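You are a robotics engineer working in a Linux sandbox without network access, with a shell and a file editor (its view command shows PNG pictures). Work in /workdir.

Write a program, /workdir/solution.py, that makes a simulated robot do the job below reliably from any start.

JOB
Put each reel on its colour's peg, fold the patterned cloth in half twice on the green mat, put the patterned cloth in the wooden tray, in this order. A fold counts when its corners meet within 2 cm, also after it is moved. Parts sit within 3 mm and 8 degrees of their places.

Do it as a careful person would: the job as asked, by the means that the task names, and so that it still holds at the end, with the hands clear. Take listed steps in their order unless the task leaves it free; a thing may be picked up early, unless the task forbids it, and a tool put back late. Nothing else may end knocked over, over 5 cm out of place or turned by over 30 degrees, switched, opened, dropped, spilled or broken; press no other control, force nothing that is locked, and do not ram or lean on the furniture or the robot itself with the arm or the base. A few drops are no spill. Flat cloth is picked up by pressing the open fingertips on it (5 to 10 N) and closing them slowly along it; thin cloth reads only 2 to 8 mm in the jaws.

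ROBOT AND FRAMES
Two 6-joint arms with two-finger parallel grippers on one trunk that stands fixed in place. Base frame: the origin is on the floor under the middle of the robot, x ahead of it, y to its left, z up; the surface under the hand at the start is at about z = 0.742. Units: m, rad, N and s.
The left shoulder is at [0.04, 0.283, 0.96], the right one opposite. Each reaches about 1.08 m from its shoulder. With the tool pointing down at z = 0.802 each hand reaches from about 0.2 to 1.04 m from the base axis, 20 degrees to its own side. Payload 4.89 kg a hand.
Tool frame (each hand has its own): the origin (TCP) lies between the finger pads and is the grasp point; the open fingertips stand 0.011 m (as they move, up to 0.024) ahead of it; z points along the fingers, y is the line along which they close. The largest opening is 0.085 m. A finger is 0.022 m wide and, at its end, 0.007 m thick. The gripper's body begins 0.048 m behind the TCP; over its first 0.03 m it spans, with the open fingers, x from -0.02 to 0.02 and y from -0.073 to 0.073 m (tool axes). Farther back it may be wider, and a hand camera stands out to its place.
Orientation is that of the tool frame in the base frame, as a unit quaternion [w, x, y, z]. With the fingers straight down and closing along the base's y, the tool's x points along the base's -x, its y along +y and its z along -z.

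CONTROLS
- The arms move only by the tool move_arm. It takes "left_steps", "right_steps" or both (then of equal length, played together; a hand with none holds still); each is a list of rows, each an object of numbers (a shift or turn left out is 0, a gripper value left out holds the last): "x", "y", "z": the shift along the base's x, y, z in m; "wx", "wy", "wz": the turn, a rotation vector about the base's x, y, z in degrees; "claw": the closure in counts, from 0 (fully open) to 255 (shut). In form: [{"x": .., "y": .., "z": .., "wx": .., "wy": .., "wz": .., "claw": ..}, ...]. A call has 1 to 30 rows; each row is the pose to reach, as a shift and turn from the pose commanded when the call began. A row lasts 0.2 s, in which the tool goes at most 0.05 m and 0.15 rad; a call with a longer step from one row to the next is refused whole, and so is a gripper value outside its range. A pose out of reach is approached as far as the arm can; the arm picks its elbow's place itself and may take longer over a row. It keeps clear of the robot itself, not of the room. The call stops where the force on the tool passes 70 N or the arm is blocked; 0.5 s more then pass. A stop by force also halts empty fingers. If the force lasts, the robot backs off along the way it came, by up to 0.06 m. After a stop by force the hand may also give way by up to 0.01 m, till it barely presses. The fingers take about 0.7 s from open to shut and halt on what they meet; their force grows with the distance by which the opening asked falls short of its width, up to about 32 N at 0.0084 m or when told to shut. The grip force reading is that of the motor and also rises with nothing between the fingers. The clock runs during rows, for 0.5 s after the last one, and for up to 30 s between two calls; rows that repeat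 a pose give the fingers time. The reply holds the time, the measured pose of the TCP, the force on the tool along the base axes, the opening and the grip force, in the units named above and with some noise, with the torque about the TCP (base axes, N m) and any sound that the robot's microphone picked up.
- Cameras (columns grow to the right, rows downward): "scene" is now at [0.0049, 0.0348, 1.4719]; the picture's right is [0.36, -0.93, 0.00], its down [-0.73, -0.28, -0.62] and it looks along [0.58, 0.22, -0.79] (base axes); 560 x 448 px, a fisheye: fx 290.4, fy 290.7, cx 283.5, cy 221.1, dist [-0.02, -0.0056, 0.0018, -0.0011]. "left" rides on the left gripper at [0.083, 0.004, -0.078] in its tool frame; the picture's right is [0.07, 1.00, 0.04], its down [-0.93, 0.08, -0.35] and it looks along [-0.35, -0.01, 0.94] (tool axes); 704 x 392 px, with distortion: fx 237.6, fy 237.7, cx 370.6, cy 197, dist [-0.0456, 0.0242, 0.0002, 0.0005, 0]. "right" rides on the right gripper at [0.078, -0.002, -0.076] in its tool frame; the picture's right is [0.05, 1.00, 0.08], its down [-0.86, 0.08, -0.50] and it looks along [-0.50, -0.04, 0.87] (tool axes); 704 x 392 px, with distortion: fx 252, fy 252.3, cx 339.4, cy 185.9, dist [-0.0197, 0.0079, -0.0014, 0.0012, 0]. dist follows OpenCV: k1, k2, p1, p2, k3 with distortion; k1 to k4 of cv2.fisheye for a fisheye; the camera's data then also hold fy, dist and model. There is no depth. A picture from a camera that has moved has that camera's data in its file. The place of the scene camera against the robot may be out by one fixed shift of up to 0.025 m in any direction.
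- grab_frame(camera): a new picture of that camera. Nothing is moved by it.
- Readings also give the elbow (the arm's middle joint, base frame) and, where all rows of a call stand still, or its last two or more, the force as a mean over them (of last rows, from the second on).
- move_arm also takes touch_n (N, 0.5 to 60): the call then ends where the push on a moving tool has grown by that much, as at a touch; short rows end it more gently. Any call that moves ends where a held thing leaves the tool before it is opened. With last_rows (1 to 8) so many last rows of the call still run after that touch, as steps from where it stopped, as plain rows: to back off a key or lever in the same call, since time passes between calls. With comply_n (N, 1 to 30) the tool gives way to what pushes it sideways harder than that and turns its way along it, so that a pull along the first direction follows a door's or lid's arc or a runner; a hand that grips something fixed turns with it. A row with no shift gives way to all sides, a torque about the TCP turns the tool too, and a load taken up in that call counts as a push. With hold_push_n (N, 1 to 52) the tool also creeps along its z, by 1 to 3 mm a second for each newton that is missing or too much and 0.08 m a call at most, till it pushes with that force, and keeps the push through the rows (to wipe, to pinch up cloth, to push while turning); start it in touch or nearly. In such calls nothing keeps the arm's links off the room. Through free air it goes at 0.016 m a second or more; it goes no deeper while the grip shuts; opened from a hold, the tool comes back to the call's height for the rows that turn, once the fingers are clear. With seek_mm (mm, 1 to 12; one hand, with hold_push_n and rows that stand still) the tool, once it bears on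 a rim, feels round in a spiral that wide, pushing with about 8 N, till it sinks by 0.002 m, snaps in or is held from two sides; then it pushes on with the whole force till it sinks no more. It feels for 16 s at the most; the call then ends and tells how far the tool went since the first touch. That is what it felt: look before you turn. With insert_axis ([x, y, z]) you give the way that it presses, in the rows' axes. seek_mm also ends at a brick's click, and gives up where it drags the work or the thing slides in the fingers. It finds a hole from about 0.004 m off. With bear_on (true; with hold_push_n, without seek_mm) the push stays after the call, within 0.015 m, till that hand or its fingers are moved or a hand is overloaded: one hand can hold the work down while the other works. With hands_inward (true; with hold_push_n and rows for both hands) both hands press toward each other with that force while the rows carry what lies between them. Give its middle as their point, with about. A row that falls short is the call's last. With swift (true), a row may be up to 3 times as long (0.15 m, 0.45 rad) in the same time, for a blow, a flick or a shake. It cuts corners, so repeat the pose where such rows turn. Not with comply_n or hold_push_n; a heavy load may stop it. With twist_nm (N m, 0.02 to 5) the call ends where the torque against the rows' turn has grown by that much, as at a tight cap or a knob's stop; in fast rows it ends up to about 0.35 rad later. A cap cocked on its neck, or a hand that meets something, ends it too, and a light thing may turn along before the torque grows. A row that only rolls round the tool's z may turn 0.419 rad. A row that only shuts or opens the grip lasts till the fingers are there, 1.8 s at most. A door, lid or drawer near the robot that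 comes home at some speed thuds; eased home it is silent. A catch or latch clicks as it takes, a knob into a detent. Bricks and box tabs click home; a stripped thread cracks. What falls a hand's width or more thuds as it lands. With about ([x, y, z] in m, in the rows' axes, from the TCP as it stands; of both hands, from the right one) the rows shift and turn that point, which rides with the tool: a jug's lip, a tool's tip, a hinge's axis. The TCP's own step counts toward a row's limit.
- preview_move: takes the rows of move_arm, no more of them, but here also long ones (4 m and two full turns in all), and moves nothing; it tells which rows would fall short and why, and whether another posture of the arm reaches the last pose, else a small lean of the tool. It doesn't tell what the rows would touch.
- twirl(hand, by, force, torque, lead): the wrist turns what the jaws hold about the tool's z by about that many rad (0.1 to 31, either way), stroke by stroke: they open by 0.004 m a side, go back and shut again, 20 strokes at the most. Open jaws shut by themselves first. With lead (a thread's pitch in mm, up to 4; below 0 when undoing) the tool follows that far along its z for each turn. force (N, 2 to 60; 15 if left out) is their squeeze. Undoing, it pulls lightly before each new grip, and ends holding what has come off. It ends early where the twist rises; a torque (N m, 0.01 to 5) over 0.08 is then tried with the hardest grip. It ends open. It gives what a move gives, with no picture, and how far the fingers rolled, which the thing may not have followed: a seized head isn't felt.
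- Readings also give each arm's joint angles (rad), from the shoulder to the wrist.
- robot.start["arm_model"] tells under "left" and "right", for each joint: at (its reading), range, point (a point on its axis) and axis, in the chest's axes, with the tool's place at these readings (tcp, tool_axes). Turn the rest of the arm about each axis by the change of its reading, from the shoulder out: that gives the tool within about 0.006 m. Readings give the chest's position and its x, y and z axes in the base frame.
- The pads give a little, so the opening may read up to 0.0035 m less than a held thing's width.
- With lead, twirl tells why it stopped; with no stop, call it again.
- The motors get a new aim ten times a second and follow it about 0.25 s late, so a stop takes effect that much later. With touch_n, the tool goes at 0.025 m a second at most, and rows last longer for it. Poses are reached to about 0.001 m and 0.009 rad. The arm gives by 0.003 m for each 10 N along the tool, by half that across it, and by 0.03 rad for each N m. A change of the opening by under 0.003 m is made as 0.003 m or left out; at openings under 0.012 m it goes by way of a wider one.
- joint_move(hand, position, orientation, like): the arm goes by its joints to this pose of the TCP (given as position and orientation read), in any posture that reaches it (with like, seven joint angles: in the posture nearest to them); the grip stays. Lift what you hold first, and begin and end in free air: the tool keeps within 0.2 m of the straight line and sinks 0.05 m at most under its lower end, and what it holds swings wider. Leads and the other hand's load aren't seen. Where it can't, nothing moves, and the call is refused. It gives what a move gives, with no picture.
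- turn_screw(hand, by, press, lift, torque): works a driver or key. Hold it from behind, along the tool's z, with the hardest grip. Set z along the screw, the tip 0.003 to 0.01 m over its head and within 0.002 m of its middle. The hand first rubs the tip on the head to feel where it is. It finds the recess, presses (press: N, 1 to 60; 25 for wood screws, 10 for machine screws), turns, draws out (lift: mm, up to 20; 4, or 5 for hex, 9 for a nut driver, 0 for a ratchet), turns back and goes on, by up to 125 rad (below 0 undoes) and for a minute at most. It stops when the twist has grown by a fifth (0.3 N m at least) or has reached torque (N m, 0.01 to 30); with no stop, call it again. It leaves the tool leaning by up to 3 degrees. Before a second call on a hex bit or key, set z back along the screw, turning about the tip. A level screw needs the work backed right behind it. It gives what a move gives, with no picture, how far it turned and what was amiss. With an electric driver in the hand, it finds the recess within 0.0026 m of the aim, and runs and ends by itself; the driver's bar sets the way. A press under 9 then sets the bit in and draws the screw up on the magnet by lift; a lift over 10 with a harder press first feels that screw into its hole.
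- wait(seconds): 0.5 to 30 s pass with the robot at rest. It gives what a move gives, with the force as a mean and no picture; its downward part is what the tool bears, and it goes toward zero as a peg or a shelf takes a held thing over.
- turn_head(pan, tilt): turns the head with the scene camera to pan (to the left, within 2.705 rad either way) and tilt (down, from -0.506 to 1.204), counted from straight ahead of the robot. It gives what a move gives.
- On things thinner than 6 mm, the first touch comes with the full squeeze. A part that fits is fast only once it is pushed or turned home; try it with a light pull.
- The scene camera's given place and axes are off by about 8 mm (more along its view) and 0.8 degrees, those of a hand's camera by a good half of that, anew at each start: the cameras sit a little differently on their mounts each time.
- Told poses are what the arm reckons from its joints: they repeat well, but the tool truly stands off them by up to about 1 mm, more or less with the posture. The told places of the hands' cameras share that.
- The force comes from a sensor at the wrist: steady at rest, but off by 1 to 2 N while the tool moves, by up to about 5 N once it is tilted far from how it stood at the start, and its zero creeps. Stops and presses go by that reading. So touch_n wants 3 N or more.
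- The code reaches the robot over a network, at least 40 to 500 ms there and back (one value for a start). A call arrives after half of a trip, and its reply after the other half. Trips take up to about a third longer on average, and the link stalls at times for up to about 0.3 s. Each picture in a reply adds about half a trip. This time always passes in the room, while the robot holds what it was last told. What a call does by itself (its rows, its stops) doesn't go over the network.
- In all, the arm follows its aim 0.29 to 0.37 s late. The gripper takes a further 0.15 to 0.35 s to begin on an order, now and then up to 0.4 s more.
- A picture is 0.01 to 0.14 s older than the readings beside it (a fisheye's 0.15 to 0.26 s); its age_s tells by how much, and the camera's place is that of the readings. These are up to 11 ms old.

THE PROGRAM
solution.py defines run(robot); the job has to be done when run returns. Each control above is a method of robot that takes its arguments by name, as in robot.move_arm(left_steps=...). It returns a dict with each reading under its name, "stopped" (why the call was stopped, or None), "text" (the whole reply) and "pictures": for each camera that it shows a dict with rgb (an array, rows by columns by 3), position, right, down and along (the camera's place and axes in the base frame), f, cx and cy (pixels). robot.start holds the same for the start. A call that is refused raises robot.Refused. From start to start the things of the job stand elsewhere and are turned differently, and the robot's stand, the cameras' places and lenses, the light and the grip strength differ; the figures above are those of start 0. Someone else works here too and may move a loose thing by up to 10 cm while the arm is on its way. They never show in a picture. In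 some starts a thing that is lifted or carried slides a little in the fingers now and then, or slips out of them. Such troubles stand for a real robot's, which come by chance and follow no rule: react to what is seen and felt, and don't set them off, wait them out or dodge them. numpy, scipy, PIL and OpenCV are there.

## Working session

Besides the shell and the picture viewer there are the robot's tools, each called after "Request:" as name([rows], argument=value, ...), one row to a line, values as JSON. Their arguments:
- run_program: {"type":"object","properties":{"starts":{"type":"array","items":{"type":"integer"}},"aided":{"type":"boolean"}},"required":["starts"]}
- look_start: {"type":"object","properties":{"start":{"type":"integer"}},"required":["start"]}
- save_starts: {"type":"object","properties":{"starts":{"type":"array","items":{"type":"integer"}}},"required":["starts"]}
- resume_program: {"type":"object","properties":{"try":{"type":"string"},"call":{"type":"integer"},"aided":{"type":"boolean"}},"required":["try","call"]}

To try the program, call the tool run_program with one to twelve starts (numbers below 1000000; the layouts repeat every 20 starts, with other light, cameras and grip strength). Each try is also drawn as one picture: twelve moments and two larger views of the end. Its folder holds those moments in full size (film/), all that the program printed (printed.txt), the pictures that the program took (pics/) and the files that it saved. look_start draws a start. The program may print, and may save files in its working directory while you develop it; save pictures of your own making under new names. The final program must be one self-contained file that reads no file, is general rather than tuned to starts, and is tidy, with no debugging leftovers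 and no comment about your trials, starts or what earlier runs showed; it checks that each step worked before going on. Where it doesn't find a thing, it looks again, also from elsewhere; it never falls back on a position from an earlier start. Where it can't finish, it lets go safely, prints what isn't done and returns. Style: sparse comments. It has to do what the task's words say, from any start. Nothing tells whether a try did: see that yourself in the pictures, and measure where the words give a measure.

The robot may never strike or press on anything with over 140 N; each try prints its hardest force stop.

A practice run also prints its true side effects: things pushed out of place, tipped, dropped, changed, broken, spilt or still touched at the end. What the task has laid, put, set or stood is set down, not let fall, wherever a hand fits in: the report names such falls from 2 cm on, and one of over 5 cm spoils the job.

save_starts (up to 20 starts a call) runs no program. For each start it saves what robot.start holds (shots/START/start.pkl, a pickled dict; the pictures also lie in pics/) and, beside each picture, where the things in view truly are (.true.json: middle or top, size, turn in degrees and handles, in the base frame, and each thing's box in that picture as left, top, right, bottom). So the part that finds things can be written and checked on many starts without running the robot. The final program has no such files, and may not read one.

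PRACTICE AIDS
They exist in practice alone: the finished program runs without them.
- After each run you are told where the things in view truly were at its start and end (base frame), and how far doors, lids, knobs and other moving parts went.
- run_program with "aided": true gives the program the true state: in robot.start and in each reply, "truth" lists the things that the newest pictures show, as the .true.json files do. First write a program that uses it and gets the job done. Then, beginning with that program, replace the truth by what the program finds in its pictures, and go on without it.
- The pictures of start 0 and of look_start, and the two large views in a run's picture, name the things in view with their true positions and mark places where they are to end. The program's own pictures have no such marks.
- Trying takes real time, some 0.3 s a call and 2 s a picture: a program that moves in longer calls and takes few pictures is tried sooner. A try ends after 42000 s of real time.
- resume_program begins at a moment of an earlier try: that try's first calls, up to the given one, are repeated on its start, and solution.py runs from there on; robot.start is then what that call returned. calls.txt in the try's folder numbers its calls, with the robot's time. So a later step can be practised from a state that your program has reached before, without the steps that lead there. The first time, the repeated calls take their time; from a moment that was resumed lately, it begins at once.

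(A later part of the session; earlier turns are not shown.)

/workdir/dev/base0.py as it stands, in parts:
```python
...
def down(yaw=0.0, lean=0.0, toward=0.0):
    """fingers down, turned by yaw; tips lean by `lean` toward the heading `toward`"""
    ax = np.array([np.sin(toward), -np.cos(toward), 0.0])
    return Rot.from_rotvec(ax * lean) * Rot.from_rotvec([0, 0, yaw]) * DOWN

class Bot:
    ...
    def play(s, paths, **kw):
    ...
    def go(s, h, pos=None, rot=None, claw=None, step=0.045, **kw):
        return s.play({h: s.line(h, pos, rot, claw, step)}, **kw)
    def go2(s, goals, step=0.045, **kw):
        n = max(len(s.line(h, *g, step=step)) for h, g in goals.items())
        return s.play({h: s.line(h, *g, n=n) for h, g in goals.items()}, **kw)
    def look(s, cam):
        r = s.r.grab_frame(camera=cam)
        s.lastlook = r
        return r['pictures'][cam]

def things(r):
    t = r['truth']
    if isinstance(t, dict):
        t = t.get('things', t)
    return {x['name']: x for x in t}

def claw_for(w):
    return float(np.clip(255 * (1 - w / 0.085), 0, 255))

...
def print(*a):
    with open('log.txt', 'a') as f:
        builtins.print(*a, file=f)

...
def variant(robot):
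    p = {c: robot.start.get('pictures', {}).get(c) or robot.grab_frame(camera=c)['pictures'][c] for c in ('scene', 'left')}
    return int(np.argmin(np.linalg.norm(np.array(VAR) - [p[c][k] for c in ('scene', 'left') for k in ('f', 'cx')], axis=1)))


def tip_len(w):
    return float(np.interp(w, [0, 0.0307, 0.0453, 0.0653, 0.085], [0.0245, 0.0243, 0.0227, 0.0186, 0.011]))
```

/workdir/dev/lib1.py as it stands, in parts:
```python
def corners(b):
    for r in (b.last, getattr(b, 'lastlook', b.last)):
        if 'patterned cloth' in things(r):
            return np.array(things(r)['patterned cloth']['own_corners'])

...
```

View /tmp/m.png

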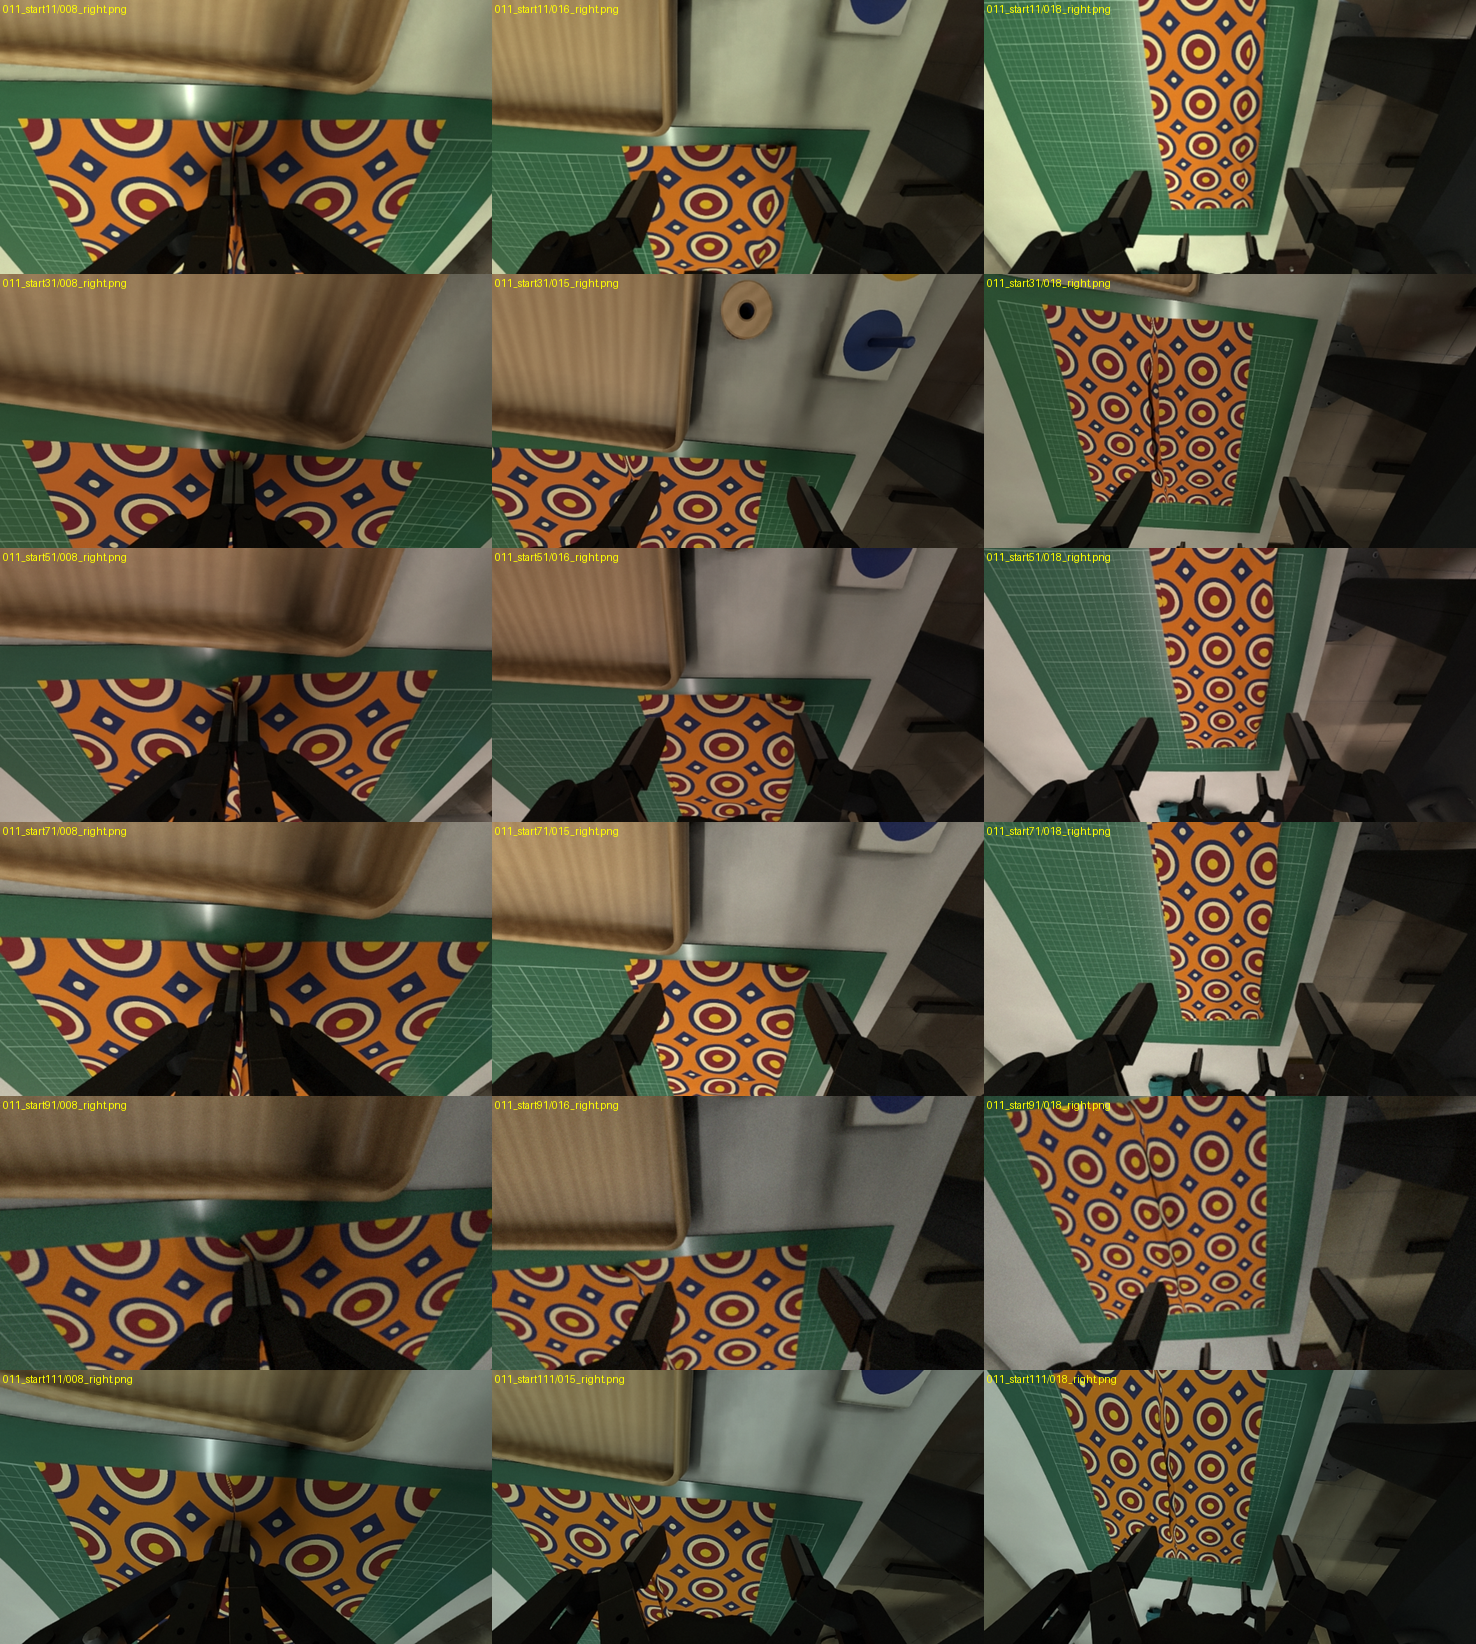

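```bash
cd /workdir && ls && ls dev runs | head -80 && cat dev/base0.py dev/lib1.py
```

```text
dev
logs.sh
mont.py
pics
runs
shots
show.py
solution.py
start0
dev:
base0.py
e1.py
e2.py
e3.py
e4.py
e5.py
e6.py
e7.py
e8.py
e9.py
lib1.py

runs:
002_start0
003_start0
004_start0
004_start1
004_start11
004_start4
005_start0
005_start1
005_start11
005_start12
005_start13
005_start15
005_start4
005_start8
006_start0
006_start1
006_start11
006_start12
006_start13
006_start15
006_start4
006_start8
008_start11
008_start111
008_start31
008_start51
008_start71
008_start91
009_start11
009_start111
009_start31
009_start51
009_start71
009_start91
010_start11
010_start31
010_start51
010_start71
011_start11
011_start111
011_start31
011_start51
011_start71
011_start91
import time, pickle
import numpy as np
import cv2
from scipy.spatial.transform import Rotation as Rot, Slerp

DOWN = Rot.from_quat([0, 1, 0, 0])

def quat(q):
    return Rot.from_quat([q[1], q[2], q[3], q[0]])

def down(yaw=0.0, lean=0.0, toward=0.0):
    """fingers down, turned by yaw; tips lean by `lean` toward the heading `toward`"""
    ax = np.array([np.sin(toward), -np.cos(toward), 0.0])
    return Rot.from_rotvec(ax * lean) * Rot.from_rotvec([0, 0, yaw]) * DOWN

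class Bot:
    def __init__(s, robot):
        s.r = robot
        s.last = robot.start
        s.cmd = {}
        s.sync()
    def sync(s, hands=('left', 'right')):
        for h in hands:
            s.cmd[h] = s.pose(h)
    def pose(s, h):
        return np.array(s.last[h + '_position']), quat(s.last[h + '_orientation'])
    def play(s, paths, **kw):
        n = max(len(p) for p in paths.values())
        paths = {h: p + [p[-1]] * (n - len(p)) for h, p in paths.items()}
        for i in range(0, n, 30):
            args = {}
            for h, p in paths.items():
                p0, r0 = s.cmd[h]
                rows = []
                for pos, rot, claw in p[i:i + 30]:
                    d = pos - p0
                    w = (rot * r0.inv()).as_rotvec(degrees=True)
                    row = dict(zip(('x', 'y', 'z', 'wx', 'wy', 'wz'), map(float, [*d, *w])))
                    if claw is not None:
                        row['claw'] = float(claw)
                    rows.append(row)
                args[h + '_steps'] = rows
            s.last = s.r.move_arm(**args, **kw)
            for h, p in paths.items():
                s.cmd[h] = p[i:i + 30][-1][:2]
            if s.last['stopped'] or kw.get('hold_push_n'):
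                s.sync(paths)
                if s.last['stopped']:
                    pass
                    break
        return s.last
    def line(s, h, pos=None, rot=None, claw=None, step=0.045, n=None, frm=None):
        p0, r0 = frm or s.cmd[h]
        pos = p0 if pos is None else np.array(pos, float)
        rot = r0 if rot is None else rot
        w = (rot * r0.inv()).as_rotvec()
        n = n or int(max(1, np.ceil(np.linalg.norm(pos - p0) / step), np.ceil(np.linalg.norm(w) / 0.14)))
        return [(p0 + (pos - p0) * k / n, Rot.from_rotvec(w * k / n) * r0, claw) for k in range(1, n + 1)]
    def go(s, h, pos=None, rot=None, claw=None, step=0.045, **kw):
        return s.play({h: s.line(h, pos, rot, claw, step)}, **kw)
    def go2(s, goals, step=0.045, **kw):
        n = max(len(s.line(h, *g, step=step)) for h, g in goals.items())
        return s.play({h: s.line(h, *g, n=n) for h, g in goals.items()}, **kw)
    def look(s, cam):
        r = s.r.grab_frame(camera=cam)
        s.lastlook = r
        return r['pictures'][cam]

def things(r):
    t = r['truth']
    if isinstance(t, dict):
        t = t.get('things', t)
    return {x['name']: x for x in t}

def claw_for(w):
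    return float(np.clip(255 * (1 - w / 0.085), 0, 255))

def brief(r, tag=''):
    out = [tag, 't', r['t']]
    for h in ('left', 'right'):
        if h + '_position' in r:
            out += [h[0], r[h + '_position'], 'F', r.get(h + '_mean force', r[h + '_wrist_force']), 'op', r[h + '_opening']]
    print(*out, (r['stopped'] or '')[:70])
    keys = ('t:', 'left_', 'right_', 'chest', 'head', 'left joints', 'right joints')
    for l in r['text'].split('\n'):
        if not l.startswith(keys + ('stopped',)):
            print('    |', l)
    c = things(r).get('patterned cloth') if 'truth' in r else None
    if c:
        print('     cloth', c['own_corners'], c['lies_open'], c['top_z'])

LAY = [[0.6133, 0.2043], [0.6976, 0.362], [0.6082, 0.0954], [0.5853, 0.188], [0.6611, 0.2605], [0.6413, 0.0881], [0.554, 0.0851], [0.5373, 0.1594], [0.5519, 0.0979], [0.6381, 0.1058], [0.5245, 0.197], [0.5601, 0.0233], [0.5527, 0.0938], [0.5989, 0.1041], [0.5558, 0.0738], [0.6462, 0.0249], [0.6768, 0.3335], [0.6024, 0.0502], [0.5235, 0.2016], [0.5595, 0.0319]]

def layout(robot):
    return int(np.argmin(np.linalg.norm(np.array(LAY) - robot.start['left_position'][:2], axis=1)))
Z = np.array([0, 0, 1.0]); H = ('left', 'right')


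import builtins
def print(*a):
    with open('log.txt', 'a') as f:
        builtins.print(*a, file=f)

VAR = [[281.2, 276.1, 248.5, 354.3], [286.6, 289.6, 301.2, 351.7], [291.1, 277.1, 266.1, 364.4], [283.7, 283.6, 255.4, 346.4], [300.2, 291.1, 235.2, 363.6], [273.6, 276.9, 295.2, 341.0], [280.7, 268.2, 279.9, 359.4], [285.2, 292.5, 264.6, 341.2]]

def variant(robot):
    p = {c: robot.start.get('pictures', {}).get(c) or robot.grab_frame(camera=c)['pictures'][c] for c in ('scene', 'left')}
    return int(np.argmin(np.linalg.norm(np.array(VAR) - [p[c][k] for c in ('scene', 'left') for k in ('f', 'cx')], axis=1)))


def tip_len(w):
    return float(np.interp(w, [0, 0.0307, 0.0453, 0.0653, 0.085], [0.0245, 0.0243, 0.0227, 0.0186, 0.011]))

def corners(b):
    for r in (b.last, getattr(b, 'lastlook', b.last)):
        if 'patterned cloth' in things(r):
            return np.array(things(r)['patterned cloth']['own_corners'])

def log(b, tag):
    r = b.last; c = things(r).get('patterned cloth')
    C = np.array(c['own_corners'])
    print(tag, r['t'], 'op', r.get('left_opening'), r.get('right_opening'), str(np.round(C * 1000).astype(int).tolist()).replace(',', ''), c['lies_open'], c['top_z'], (r['stopped'] or '')[:70], 'REACH' * ('out of reach' in r['text']))

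def pinch(b, P, R, w, push=7, n=14, wig=0.0003):
    b.go2({h: (P[h] + Z * 0.12, R[h], claw_for(w)) for h in P})
    b.go2({h: (P[h] + Z * (tip_len(w) + 0.012), R[h], claw_for(w)) for h in P})
    for h in P:
        b.go(h, P[h], touch_n=4)
    b.play({h: [(*b.cmd[h], None)] * 2 + [(b.cmd[h][0] + R[h].apply([wig * (k % 2) * (k < n), 0, 0]), R[h], claw_for(x)) for k, x in enumerate(list(np.linspace(w, 0, n + 1)[1:]) + [0] * 5, 1)] for h in P}, hold_push_n=push)
    log(b, 'pinch')

def path(b, P, Y, u, pts, tag):
    rows = {}; head = np.arctan2(u[1], u[0])
    for h in P:
        rows[h] = []; frm = b.cmd[h]
        for s, z, t, n, op in pts:
            r = down(Y[h], np.radians(t), head)
            rows[h] += b.line(h, P[h] + u * s + Z * z + r.apply([0, 0, -0.0245]), r, None if op is None else claw_for(op), n=n, frm=frm); frm = rows[h][-1][:2]
    b.play(rows); log(b, tag)
```

```bash
cd /workdir && cat dev/e8.py dev/e9.py && cat logs.sh mont.py show.py
```

```text
def corners(b):
    for r in (b.last, getattr(b, 'lastlook', b.last)):
        if 'patterned cloth' in things(r):
            return np.array(things(r)['patterned cloth']['own_corners'])

def log(b, tag):
    r = b.last; c = things(r).get('patterned cloth')
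    C = np.array(c['own_corners'])
    print(tag, r['t'], 'op', r.get('left_opening'), r.get('right_opening'), str(np.round(C * 1000).astype(int).tolist()).replace(',', ''), c['lies_open'], c['top_z'], (r['stopped'] or '')[:70], 'REACH' * ('out of reach' in r['text']))

def pinch(b, P, R, w, push=7):
    b.go2({h: (P[h] + Z * 0.12, R[h], claw_for(w)) for h in P})
    b.go2({h: (P[h] + Z * (tip_len(w) + 0.012), R[h], claw_for(w)) for h in P})
    for h in P:
        b.go(h, P[h], touch_n=4)
    b.play({h: [(*b.cmd[h], None)] * 2 + [(b.cmd[h][0], R[h], claw_for(x)) for x in list(np.linspace(w, 0, 15)[1:]) + [0] * 5] for h in P}, hold_push_n=push)
    log(b, 'pinch')

def path(b, P, Y, u, pts, tag):
    rows = {}; head = np.arctan2(u[1], u[0])
    for h in P:
        rows[h] = []; frm = b.cmd[h]
        for s, z, t, n, op in pts:
            r = down(Y[h], np.radians(t), head)
            rows[h] += b.line(h, P[h] + u * s + Z * z + r.apply([0, 0, -0.0245]), r, None if op is None else claw_for(op), n=n, frm=frm); frm = rows[h][-1][:2]
    b.play(rows); log(b, tag)

def lay(b, P, Y, u, t0, t1, s0, travel, cam):
    path(b, P, Y, u, [(0, 0.03, 0, 3, None), (0, 0.17, 0, 8, None)], 'lift')
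    b.look(cam)
    path(b, P, Y, u, [(s0, 0.165, t0, 8, None)], 'ready')
    b.look(cam)
    e = s0 - travel; c, s = np.cos(np.radians(t1)), np.sin(np.radians(t1))
    path(b, P, Y, u, [(s0 - travel * 0.55, 0.095, t1, 8, None), (e, 0.012, t1, 8, None)], 'lay')
    b.look(cam)
    path(b, P, Y, u, [(e, 0.016, t1, 3, 0.016), (e - 0.05 * s, 0.016 + 0.05 * c, t1, 5, 0.016), (e, 0.15, 0, 8, 0.06)], 'off')
    b.look(cam)

def run(robot):
    b = Bot(robot)
    w, side, t0, t1 = [
      (0.075, 0.04, 0, 45),
      (0.075, 0.07, 45, 45),
      (0.06, 0.055, 30, 45),
      (0.085, 0.09, 45, 45),
      ][variant(robot)]
    C = corners(b); c = C.mean(0)
    u = C[0] + C[1] - C[2] - C[3]; u /= np.linalg.norm(u); v = np.cross(Z, u)
    yaw = np.arctan2(u[1], u[0])
    Y = dict(left=yaw - np.pi / 2, right=yaw + np.pi / 2)
    P = dict(left=c + v * (0.18 - side), right=c - v * (0.18 - side))
    pinch(b, P, {h: down(Y[h]) for h in P}, w)
    lay(b, P, Y, u, t0, t1, 0.07, 0.22, 'right')
    C = corners(b); z = c[2]
    v = C[1] + C[2] - C[0] - C[3]; v[2] = 0; v /= np.linalg.norm(v); u = np.cross(v, Z); yaw = np.arctan2(u[1], u[0])
    c = C.mean(0) - u * 0.09; c[2] = z
    b.go('left', c + v * 0.3 + Z * 0.2, down(yaw - np.pi / 2))
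    Y = dict(right=yaw); P = dict(right=c)
    pinch(b, P, {h: down(Y[h]) for h in P}, w)
    lay(b, P, Y, v, t0, t1, 0.09, 0.22, 'left')
    b.look('right')

def lay(b, P, Y, u, t1, s0, travel, hang, zend=0.012):
    path(b, P, Y, u, [(0, 0.03, 0, 3, None), (0, hang + 0.025, 0, 6, None)], 'lift')
    path(b, P, Y, u, [(s0, hang + 0.015, t1, 7, None)], 'ready')
    e = s0 - travel; c, s = np.cos(np.radians(t1)), np.sin(np.radians(t1))
    path(b, P, Y, u, [(s0, hang + 0.003, t1, 1, None), (s0 - travel * 0.3, hang - 0.025, t1, 3, None), (s0 - travel * 0.6, hang - 0.06, t1, 3, None), (e, zend, t1, 6, None)], 'lay')
    path(b, P, Y, u, [(e, zend + 0.004, t1, 3, 0.016), (e - 0.05 * s, zend + 0.004 + 0.05 * c, t1, 3, 0.016), (e + 0.05, 0.08, 0, 7, 0.085)], 'off')

def run(robot):
    b = Bot(robot)
    w, side, n, wig = [
      (0.072, 0.036, 14, 0.0003),
      (0.072, 0.018, 14, 0.001),
      (0.085, 0.03, 16, 0.0006),
      (0.06, 0.03, 4, 0.0),
      (0.048, 0.03, 10, 0.0006),
      (0.066, 0.045, 14, 0.0006),
      ][variant(robot)]
    C = corners(b); c = C.mean(0)
    u = C[0] + C[1] - C[2] - C[3]; u /= np.linalg.norm(u); v = np.cross(Z, u)
    yaw = np.arctan2(u[1], u[0])
    Y = dict(left=yaw - np.pi / 2, right=yaw + np.pi / 2)
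    P = dict(left=c + v * (0.18 - side), right=c - v * (0.18 - side))
    pinch(b, P, {h: down(Y[h]) for h in P}, w, 7, n, wig)
    b.look('right')
    lay(b, P, Y, u, 45, 0.1, 0.25, 0.18 - w / 2)
    b.go('right', P['right'] - u * 0.1 - v * 0.04 + Z * 0.07)
    b.look('right')
    b.go('right', P['right'] - u * 0.1 + v * 0.1 + Z * 0.2)
    b.look('right')
n=$(ls runs | tail -1 | cut -d_ -f1)
for d in $(ls -dv runs/${n}_*); do echo == $d; cat $d/log.txt | eval ${1:-cat}; done
import sys
from PIL import Image, ImageDraw
cols=int(sys.argv[1]); sc=float(sys.argv[2]); fs=sys.argv[3:]
ims=[Image.open(f).convert('RGB') for f in fs]
w=int(max(i.width for i in ims)*sc);h=int(max(i.height for i in ims)*sc)
M=Image.new('RGB',(w*cols,h*((len(ims)+cols-1)//cols)))
for k,(i,f) in enumerate(zip(ims,fs)):
    i=i.resize((int(i.width*sc),int(i.height*sc)),Image.LANCZOS)
    ImageDraw.Draw(i).text((3,3),f.replace('runs/','').replace('pics/',''),fill=(255,255,0))
    M.paste(i,(w*(k%cols),h*(k//cols)))
M.save('/tmp/m.png')
import json,pickle,glob,sys
import numpy as np
from PIL import Image
def truth(s):
    d={}
    for c in ['scene','left','right']:
        for t in json.load(open(f'shots/{s}/pics/000_{c}.true.json'))['things']:
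            d.setdefault(t['name'],t)
    return d
if __name__=='__main__':
  for s in range(20):
    st=pickle.load(open(f'shots/{s}/start.pkl','rb'))
    print('==',s,st['left_position'],st['right_position'],st.get('head pan, tilt'))
    for n,t in truth(s).items():
        print('   ',n,{k:v for k,v in t.items() if k not in('name','box','own_corners','tilt')})
```

```bash
cd /workdir && ls runs/010_start31 runs/010_start31/pics runs/010_start31/film && cat runs/010_start31/log.txt && cat runs/011_start*/log.txt && python3 mont.py 3 0.7 runs/010_start31/pics/*.png
```

```text
runs/010_start31:
calls.txt
film
film.png
log.txt
pics
printed.txt
solution.py

runs/010_start31/film:
00_0s.png
01_6s.png
02_39s.png
03_39s.png
04_44s.png
05_52s.png
06_59s.png
07_91s.png
08_97s.png
09_97s.png
10_105s.png
11_105s.png

runs/010_start31/pics:
000_left.json
000_left.png
000_right.json
000_right.png
000_scene.json
000_scene.png
009_right.json
009_right.png
012_right.json
012_right.png
014_right.json
014_right.png
017_right.json
017_right.png
026_left.json
026_left.png
029_left.json
029_left.png
031_left.json
031_left.png
034_left.json
034_left.png
035_right.json
035_right.png
pinch 39.1 op 0.0016 0.0016 [[789 -165 742] [806 194 742] [525 207 742] [507 -151 742]] 0.81 0.771  
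lift 42.0 op 0.0016 0.0016 [[667 -162 772] [680 192 759] [650 200 769] [641 -156 767]] 0.08 0.938  
ready 44.5 op 0.0016 0.0016 [[729 -166 771] [760 187 756] [730 195 761] [712 -157 759]] 0.11 0.929  
lay 48.5 op 0.0016 0.0016 [[634 -162 743] [663 195 742] [653 203 742] [638 -157 742]] 0.46 0.771  
off 52.5 op 0.0604 0.06 [[633 -162 743] [663 195 742] [653 203 742] [638 -157 742]] 0.47 0.766  
pinch 91.4 op 0.0604 0.0016 [[651 -115 743] [669 148 742] [660 157 742] [653 -106 742]] 0.37 0.777  
lift 94.3 op 0.0604 0.0016 [[642 7 768] [644 46 767] [643 29 763] [646 6 774]] 0.09 0.938  
ready 96.7 op 0.0604 0.0016 [[643 115 757] [636 134 758] [638 129 754] [638 124 761]] 0.08 0.923  
lay 100.7 op 0.0604 0.0016 [[648 26 743] [646 31 744] [643 38 744] [643 25 743]] 0.22 0.78  
off 104.8 op 0.0604 0.0604 [[648 26 742] [646 31 744] [643 38 744] [643 25 743]] 0.22 0.78  
pinch 30.2 op 0.0016 0.0016 [[786 -167 742] [806 193 742] [527 209 742] [506 -150 742]] 0.81 0.763  
lift 33.8 op 0.0016 0.0016 [[658 -158 766] [673 199 766] [629 199 773] [641 -157 766]] 0.08 0.927  
ready 35.9 op 0.0016 0.0016 [[767 -162 759] [785 196 760] [763 196 757] [749 -162 756]] 0.1 0.911  
lay 39.1 op 0.0016 0.0016 [[640 -157 743] [654 203 742] [649 204 742] [638 -156 742]] 0.45 0.764  
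off 42.4 op 0.0852 0.0852 [[639 -158 743] [653 202 742] [649 203 742] [638 -157 742]] 0.47 0.76  
pinch 47.6 op 0.0 0.0 [[789 -164 742] [806 195 742] [524 208 742] [508 -152 742]] 0.81 0.75  
lift 50.2 op 0.0 0.0 [[793 -166 742] [813 193 742] [518 207 742] [501 -152 742]] 0.84 0.751  
ready 52.4 op 0.0 0.0 [[793 -166 742] [813 193 742] [518 207 742] [501 -152 742]] 0.84 0.751  
lay 55.7 op 0.0 0.0 [[793 -166 742] [813 193 742] [518 207 742] [501 -152 742]] 0.84 0.751  
off 59.0 op 0.0851 0.0851 [[793 -166 742] [813 193 742] [518 207 742] [501 -152 742]] 0.84 0.751  
pinch 42.3 op 0.0 0.0 [[787 -165 742] [806 193 742] [536 210 742] [512 -150 742]] 0.78 0.754  
lift 43.5 op 0.0 0.0 [[793 -165 742] [811 194 742] [527 210 742] [507 -150 742]] 0.82 0.755 stopped in row 3 (left hand): the held thing left the tool; the comman 
ready 45.6 op 0.0 0.0 [[793 -165 742] [811 194 742] [527 210 742] [507 -150 742]] 0.82 0.755  
lay 49.0 op 0.0 0.0 [[793 -165 742] [811 194 742] [527 210 742] [507 -150 742]] 0.82 0.755  
off 52.3 op 0.0852 0.0852 [[793 -165 742] [811 194 742] [527 210 742] [507 -150 742]] 0.82 0.755  
pinch 19.6 op 0.0016 0.0016 [[783 -166 742] [804 194 742] [529 208 742] [511 -151 742]] 0.78 0.762  
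lift 22.7 op 0.0016 0.0016 [[679 -158 772] [672 196 764] [665 198 755] [646 -159 759]] 0.1 0.92  
ready 25.2 op 0.0016 0.0016 [[757 -165 763] [773 190 756] [769 194 743] [751 -164 747]] 0.1 0.903  
lay 28.7 op 0.0016 0.0016 [[631 -160 742] [651 200 743] [657 200 742] [638 -159 742]] 0.45 0.764  
off 32.2 op 0.0853 0.0853 [[630 -159 743] [650 200 743] [657 201 742] [638 -158 742]] 0.46 0.757  
pinch 17.3 op 0.0015 0.0015 [[797 -166 742] [816 193 742] [517 209 742] [498 -150 742]] 0.86 0.757  
lift 19.9 op 0.0015 0.0015 [[644 -159 769] [668 195 763] [649 205 768] [640 -153 760]] 0.08 0.927  
ready 22.2 op 0.0015 0.0015 [[754 -167 764] [775 188 753] [762 199 754] [745 -157 748]] 0.07 0.914  
lay 25.4 op 0.0015 0.0015 [[642 -160 743] [663 198 743] [658 206 742] [649 -153 742]] 0.45 0.761  
off 28.7 op 0.0852 0.0848 [[642 -161 743] [662 198 743] [657 206 742] [650 -154 742]] 0.45 0.758  
pinch 16.2 op 0.0 0.0 [[803 -166 742] [820 194 742] [512 208 742] [496 -151 742]] 0.88 0.754  
lift 20.4 op 0.0 0.0 [[804 -166 742] [821 194 742] [508 209 742] [491 -151 742]] 0.89 0.753  
ready 22.9 op 0.0 0.0 [[804 -166 742] [821 194 742] [508 209 742] [491 -151 742]] 0.89 0.753  
lay 26.4 op 0.0 0.0 [[804 -166 742] [821 194 742] [508 209 742] [491 -151 742]] 0.89 0.753  
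off 30.1 op 0.0851 0.0851 [[804 -166 742] [821 194 742] [508 209 742] [491 -151 742]] 0.89 0.753  
```

View /tmp/m.png

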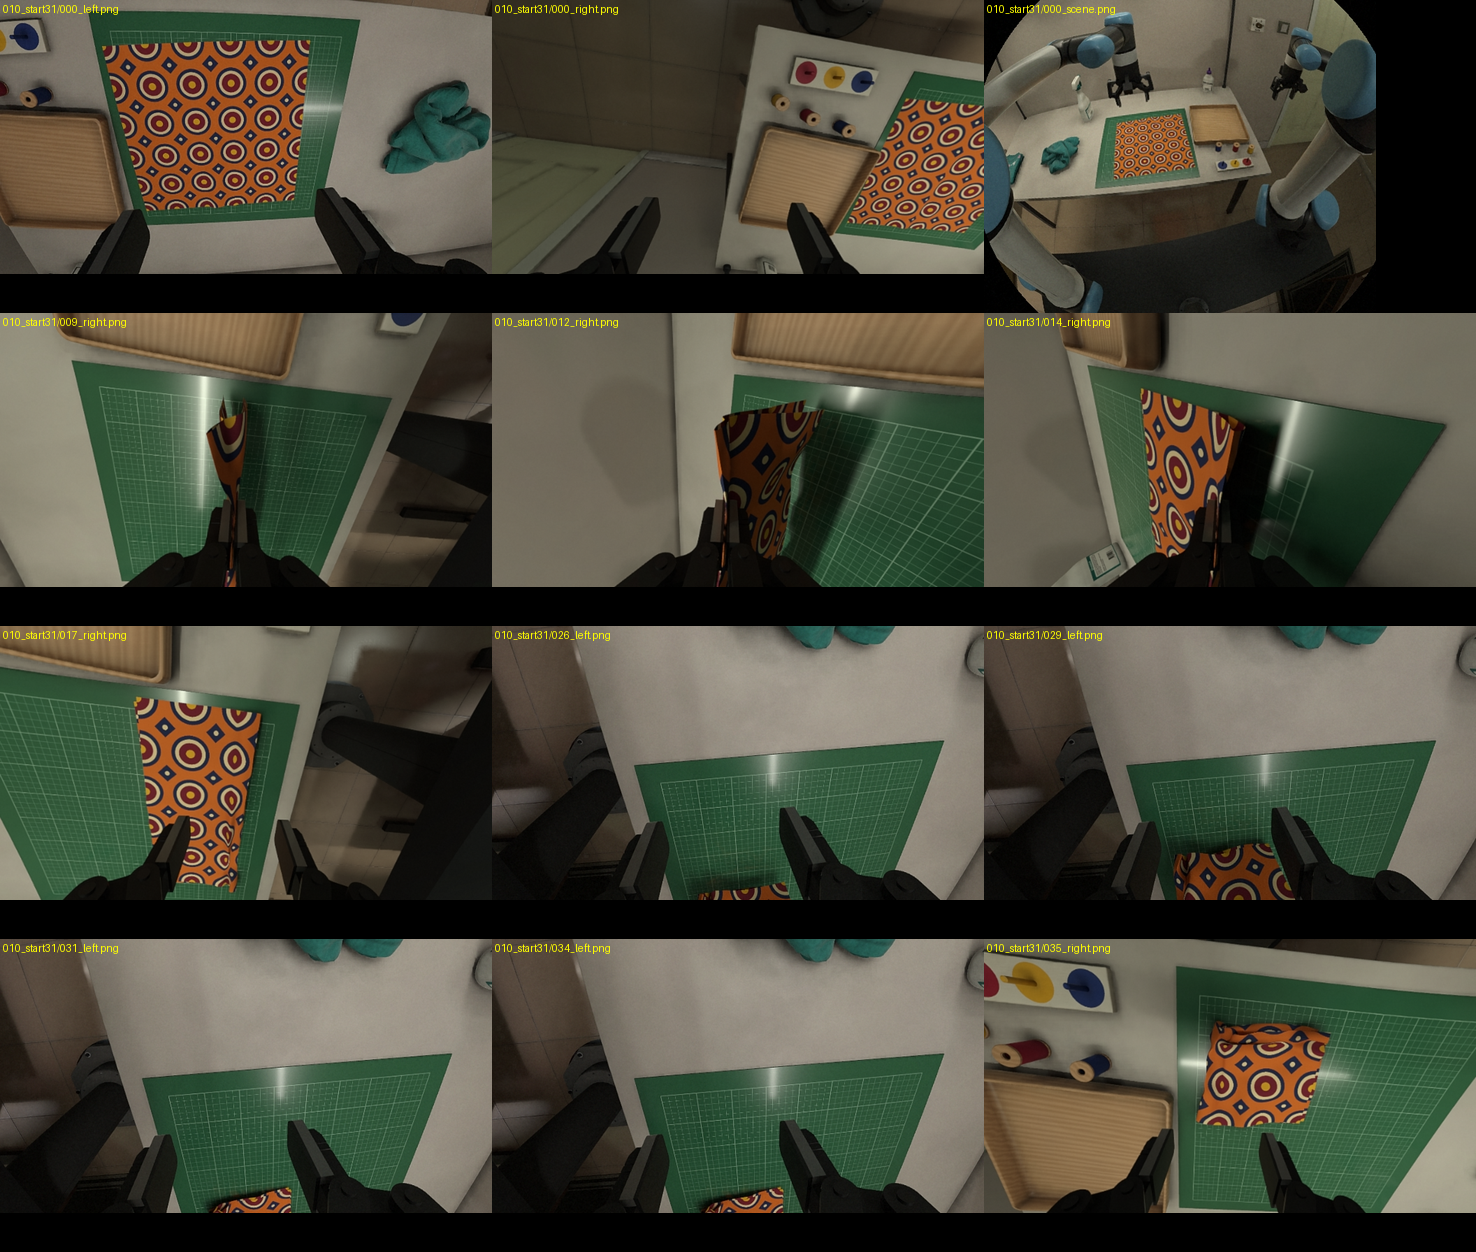

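```bash
cd /workdir && ls runs/011_start11/pics; python3 - <<'E'
from PIL import Image
import glob
M=Image.new('RGB',(1500,1000))
for k,s in enumerate([11,31,51,71,91,111]):
    f=sorted(glob.glob(f'runs/011_start{s}/pics/*right.png'))[1]
    im=Image.open(f).convert('RGB').crop((230,140,480,390)).resize((500,500),Image.LANCZOS)
    M.paste(im,(500*(k%3),500*(k//3)))
M=M.point(lambda v:int(255*(v/255)**0.6))
M.save('/tmp/m.png')
E
cat runs/011_start111/calls.txt | cut -c1-200
```

```text
000_left.json
000_left.png
000_right.json
000_right.png
000_scene.json
000_scene.png
008_right.json
008_right.png
016_right.json
016_right.png
018_right.json
018_right.png
1 3.3 s move_arm
2 4.4 s move_arm
3 6.0 s move_arm
4 7.5 s move_arm
5 47.6 s move_arm
6 47.7 s grab_frame
7 50.2 s move_arm
8 52.4 s move_arm
9 55.7 s move_arm
10 59.0 s move_arm
11 60.1 s move_arm
12 60.1 s grab_frame
13 61.9 s move_arm
14 62.0 s grab_frame
```

View /tmp/m.png

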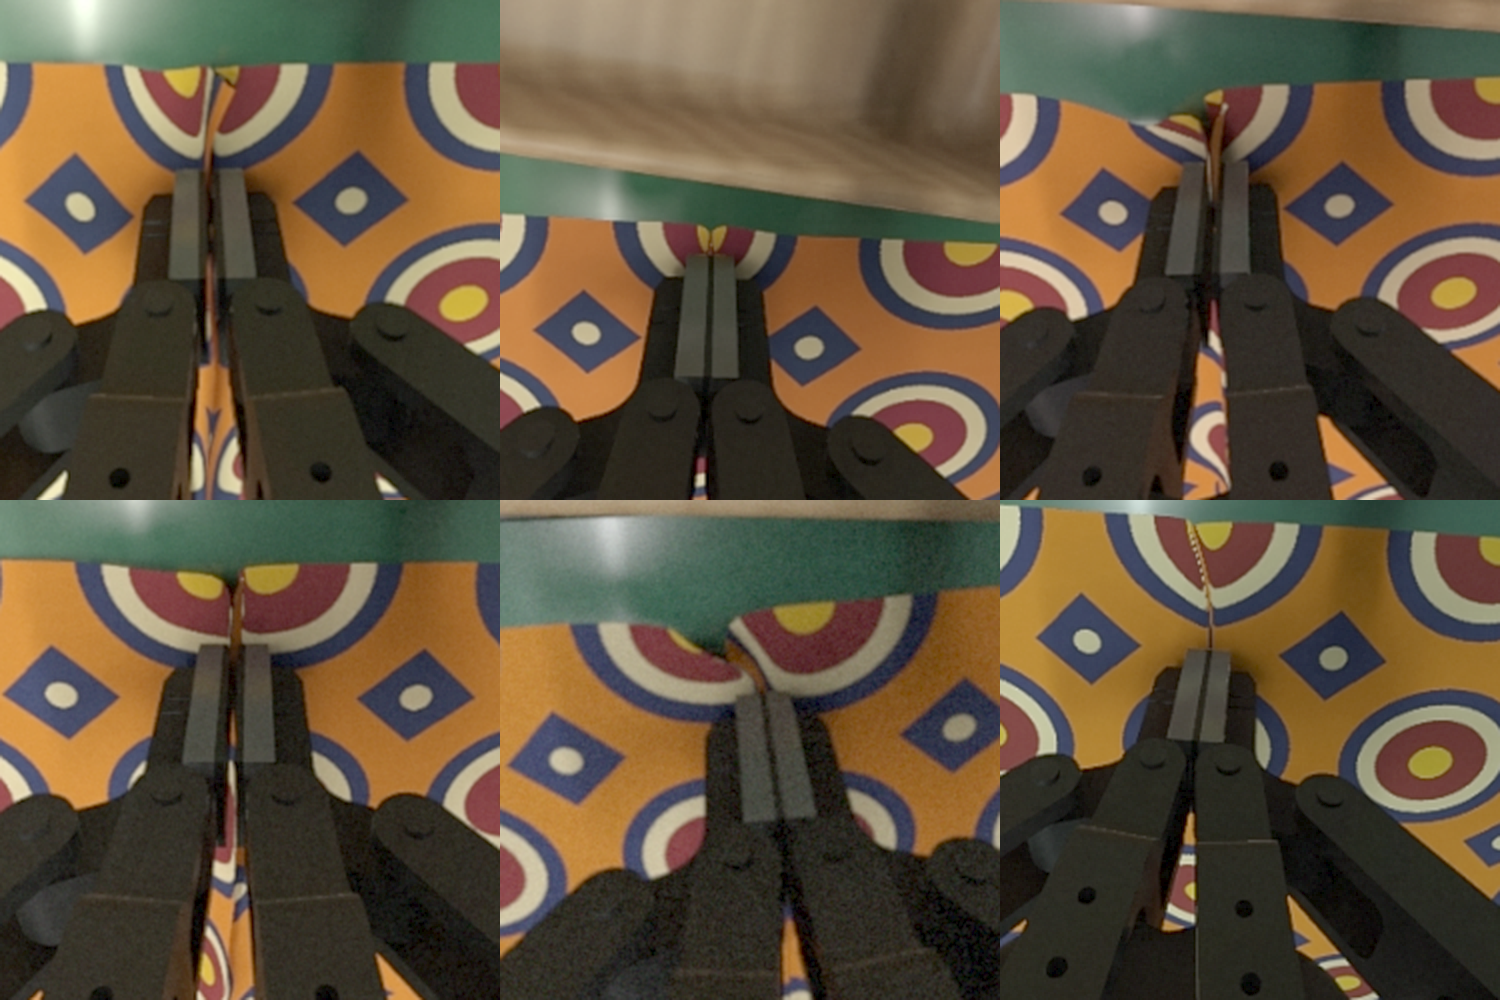

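```bash
cd /workdir && cat > dev/e10.py <<'E'

def run(robot):
    b = Bot(robot)
    w, side, push, step, tw = [
      (0.072, 0.03, 7, 0.012, 0),
      (0.072, 0.03, 3, 0.012, 0),
      (0.072, 0.03, 14, 0.012, 0),
      (0.048, 0.03, 7, 0.008, 0),
      (0.06, 0.03, 7, 0.01, 0),
      (0.084, 0.03, 7, 0.014, 0),
      ][variant(robot)]
    C = corners(b); c = C.mean(0)
    u = C[0] + C[1] - C[2] - C[3]; u /= np.linalg.norm(u); v = np.cross(Z, u)
    yaw = np.arctan2(u[1], u[0])
    Y = dict(left=yaw - np.pi / 2, right=yaw + np.pi / 2)
    P = dict(left=c + v * (0.18 - side), right=c - v * (0.18 - side))
    R = {h: down(Y[h]) for h in P}
    b.go2({h: (P[h] + Z * 0.12, R[h], claw_for(w)) for h in P})
    b.go2({h: (P[h] + Z * (tip_len(w) + 0.012), R[h], claw_for(w)) for h in P})
    for h in P:
        b.go(h, P[h], touch_n=3)
    def st(x, tag, look=True):
        b.play({h: [(*b.cmd[h], claw_for(x))] * 2 for h in P}, hold_push_n=push)
        r = b.last; C = corners(b)
        print(tag, r['t'], 'op', r['left_opening'], r['right_opening'], 'Fz', r['left_wrist_force'], r['right_wrist_force'], 'tipz', round(1000 * (r['right_position'][2] - tip_len(r['right_opening']) - c[2]), 1), 'in', np.round(1000 * (0.18 - abs((C - c) @ u))), 'top', round(1000 * (things(r)['patterned cloth']['top_z'] - c[2])))
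        if look: b.look('right')
    st(w, 'press', False)
    for k in range(1, 7):
        st(w - step * k, 'close')
    for k in (4, 2, 0):
        st(w - step * k, 'open', k == 0)
    for k in (2, 4, 6):
        st(w - step * k, 'close', k == 6)
E
cat dev/base0.py dev/lib1.py dev/e10.py > solution.py
```

```text
(no output)
```

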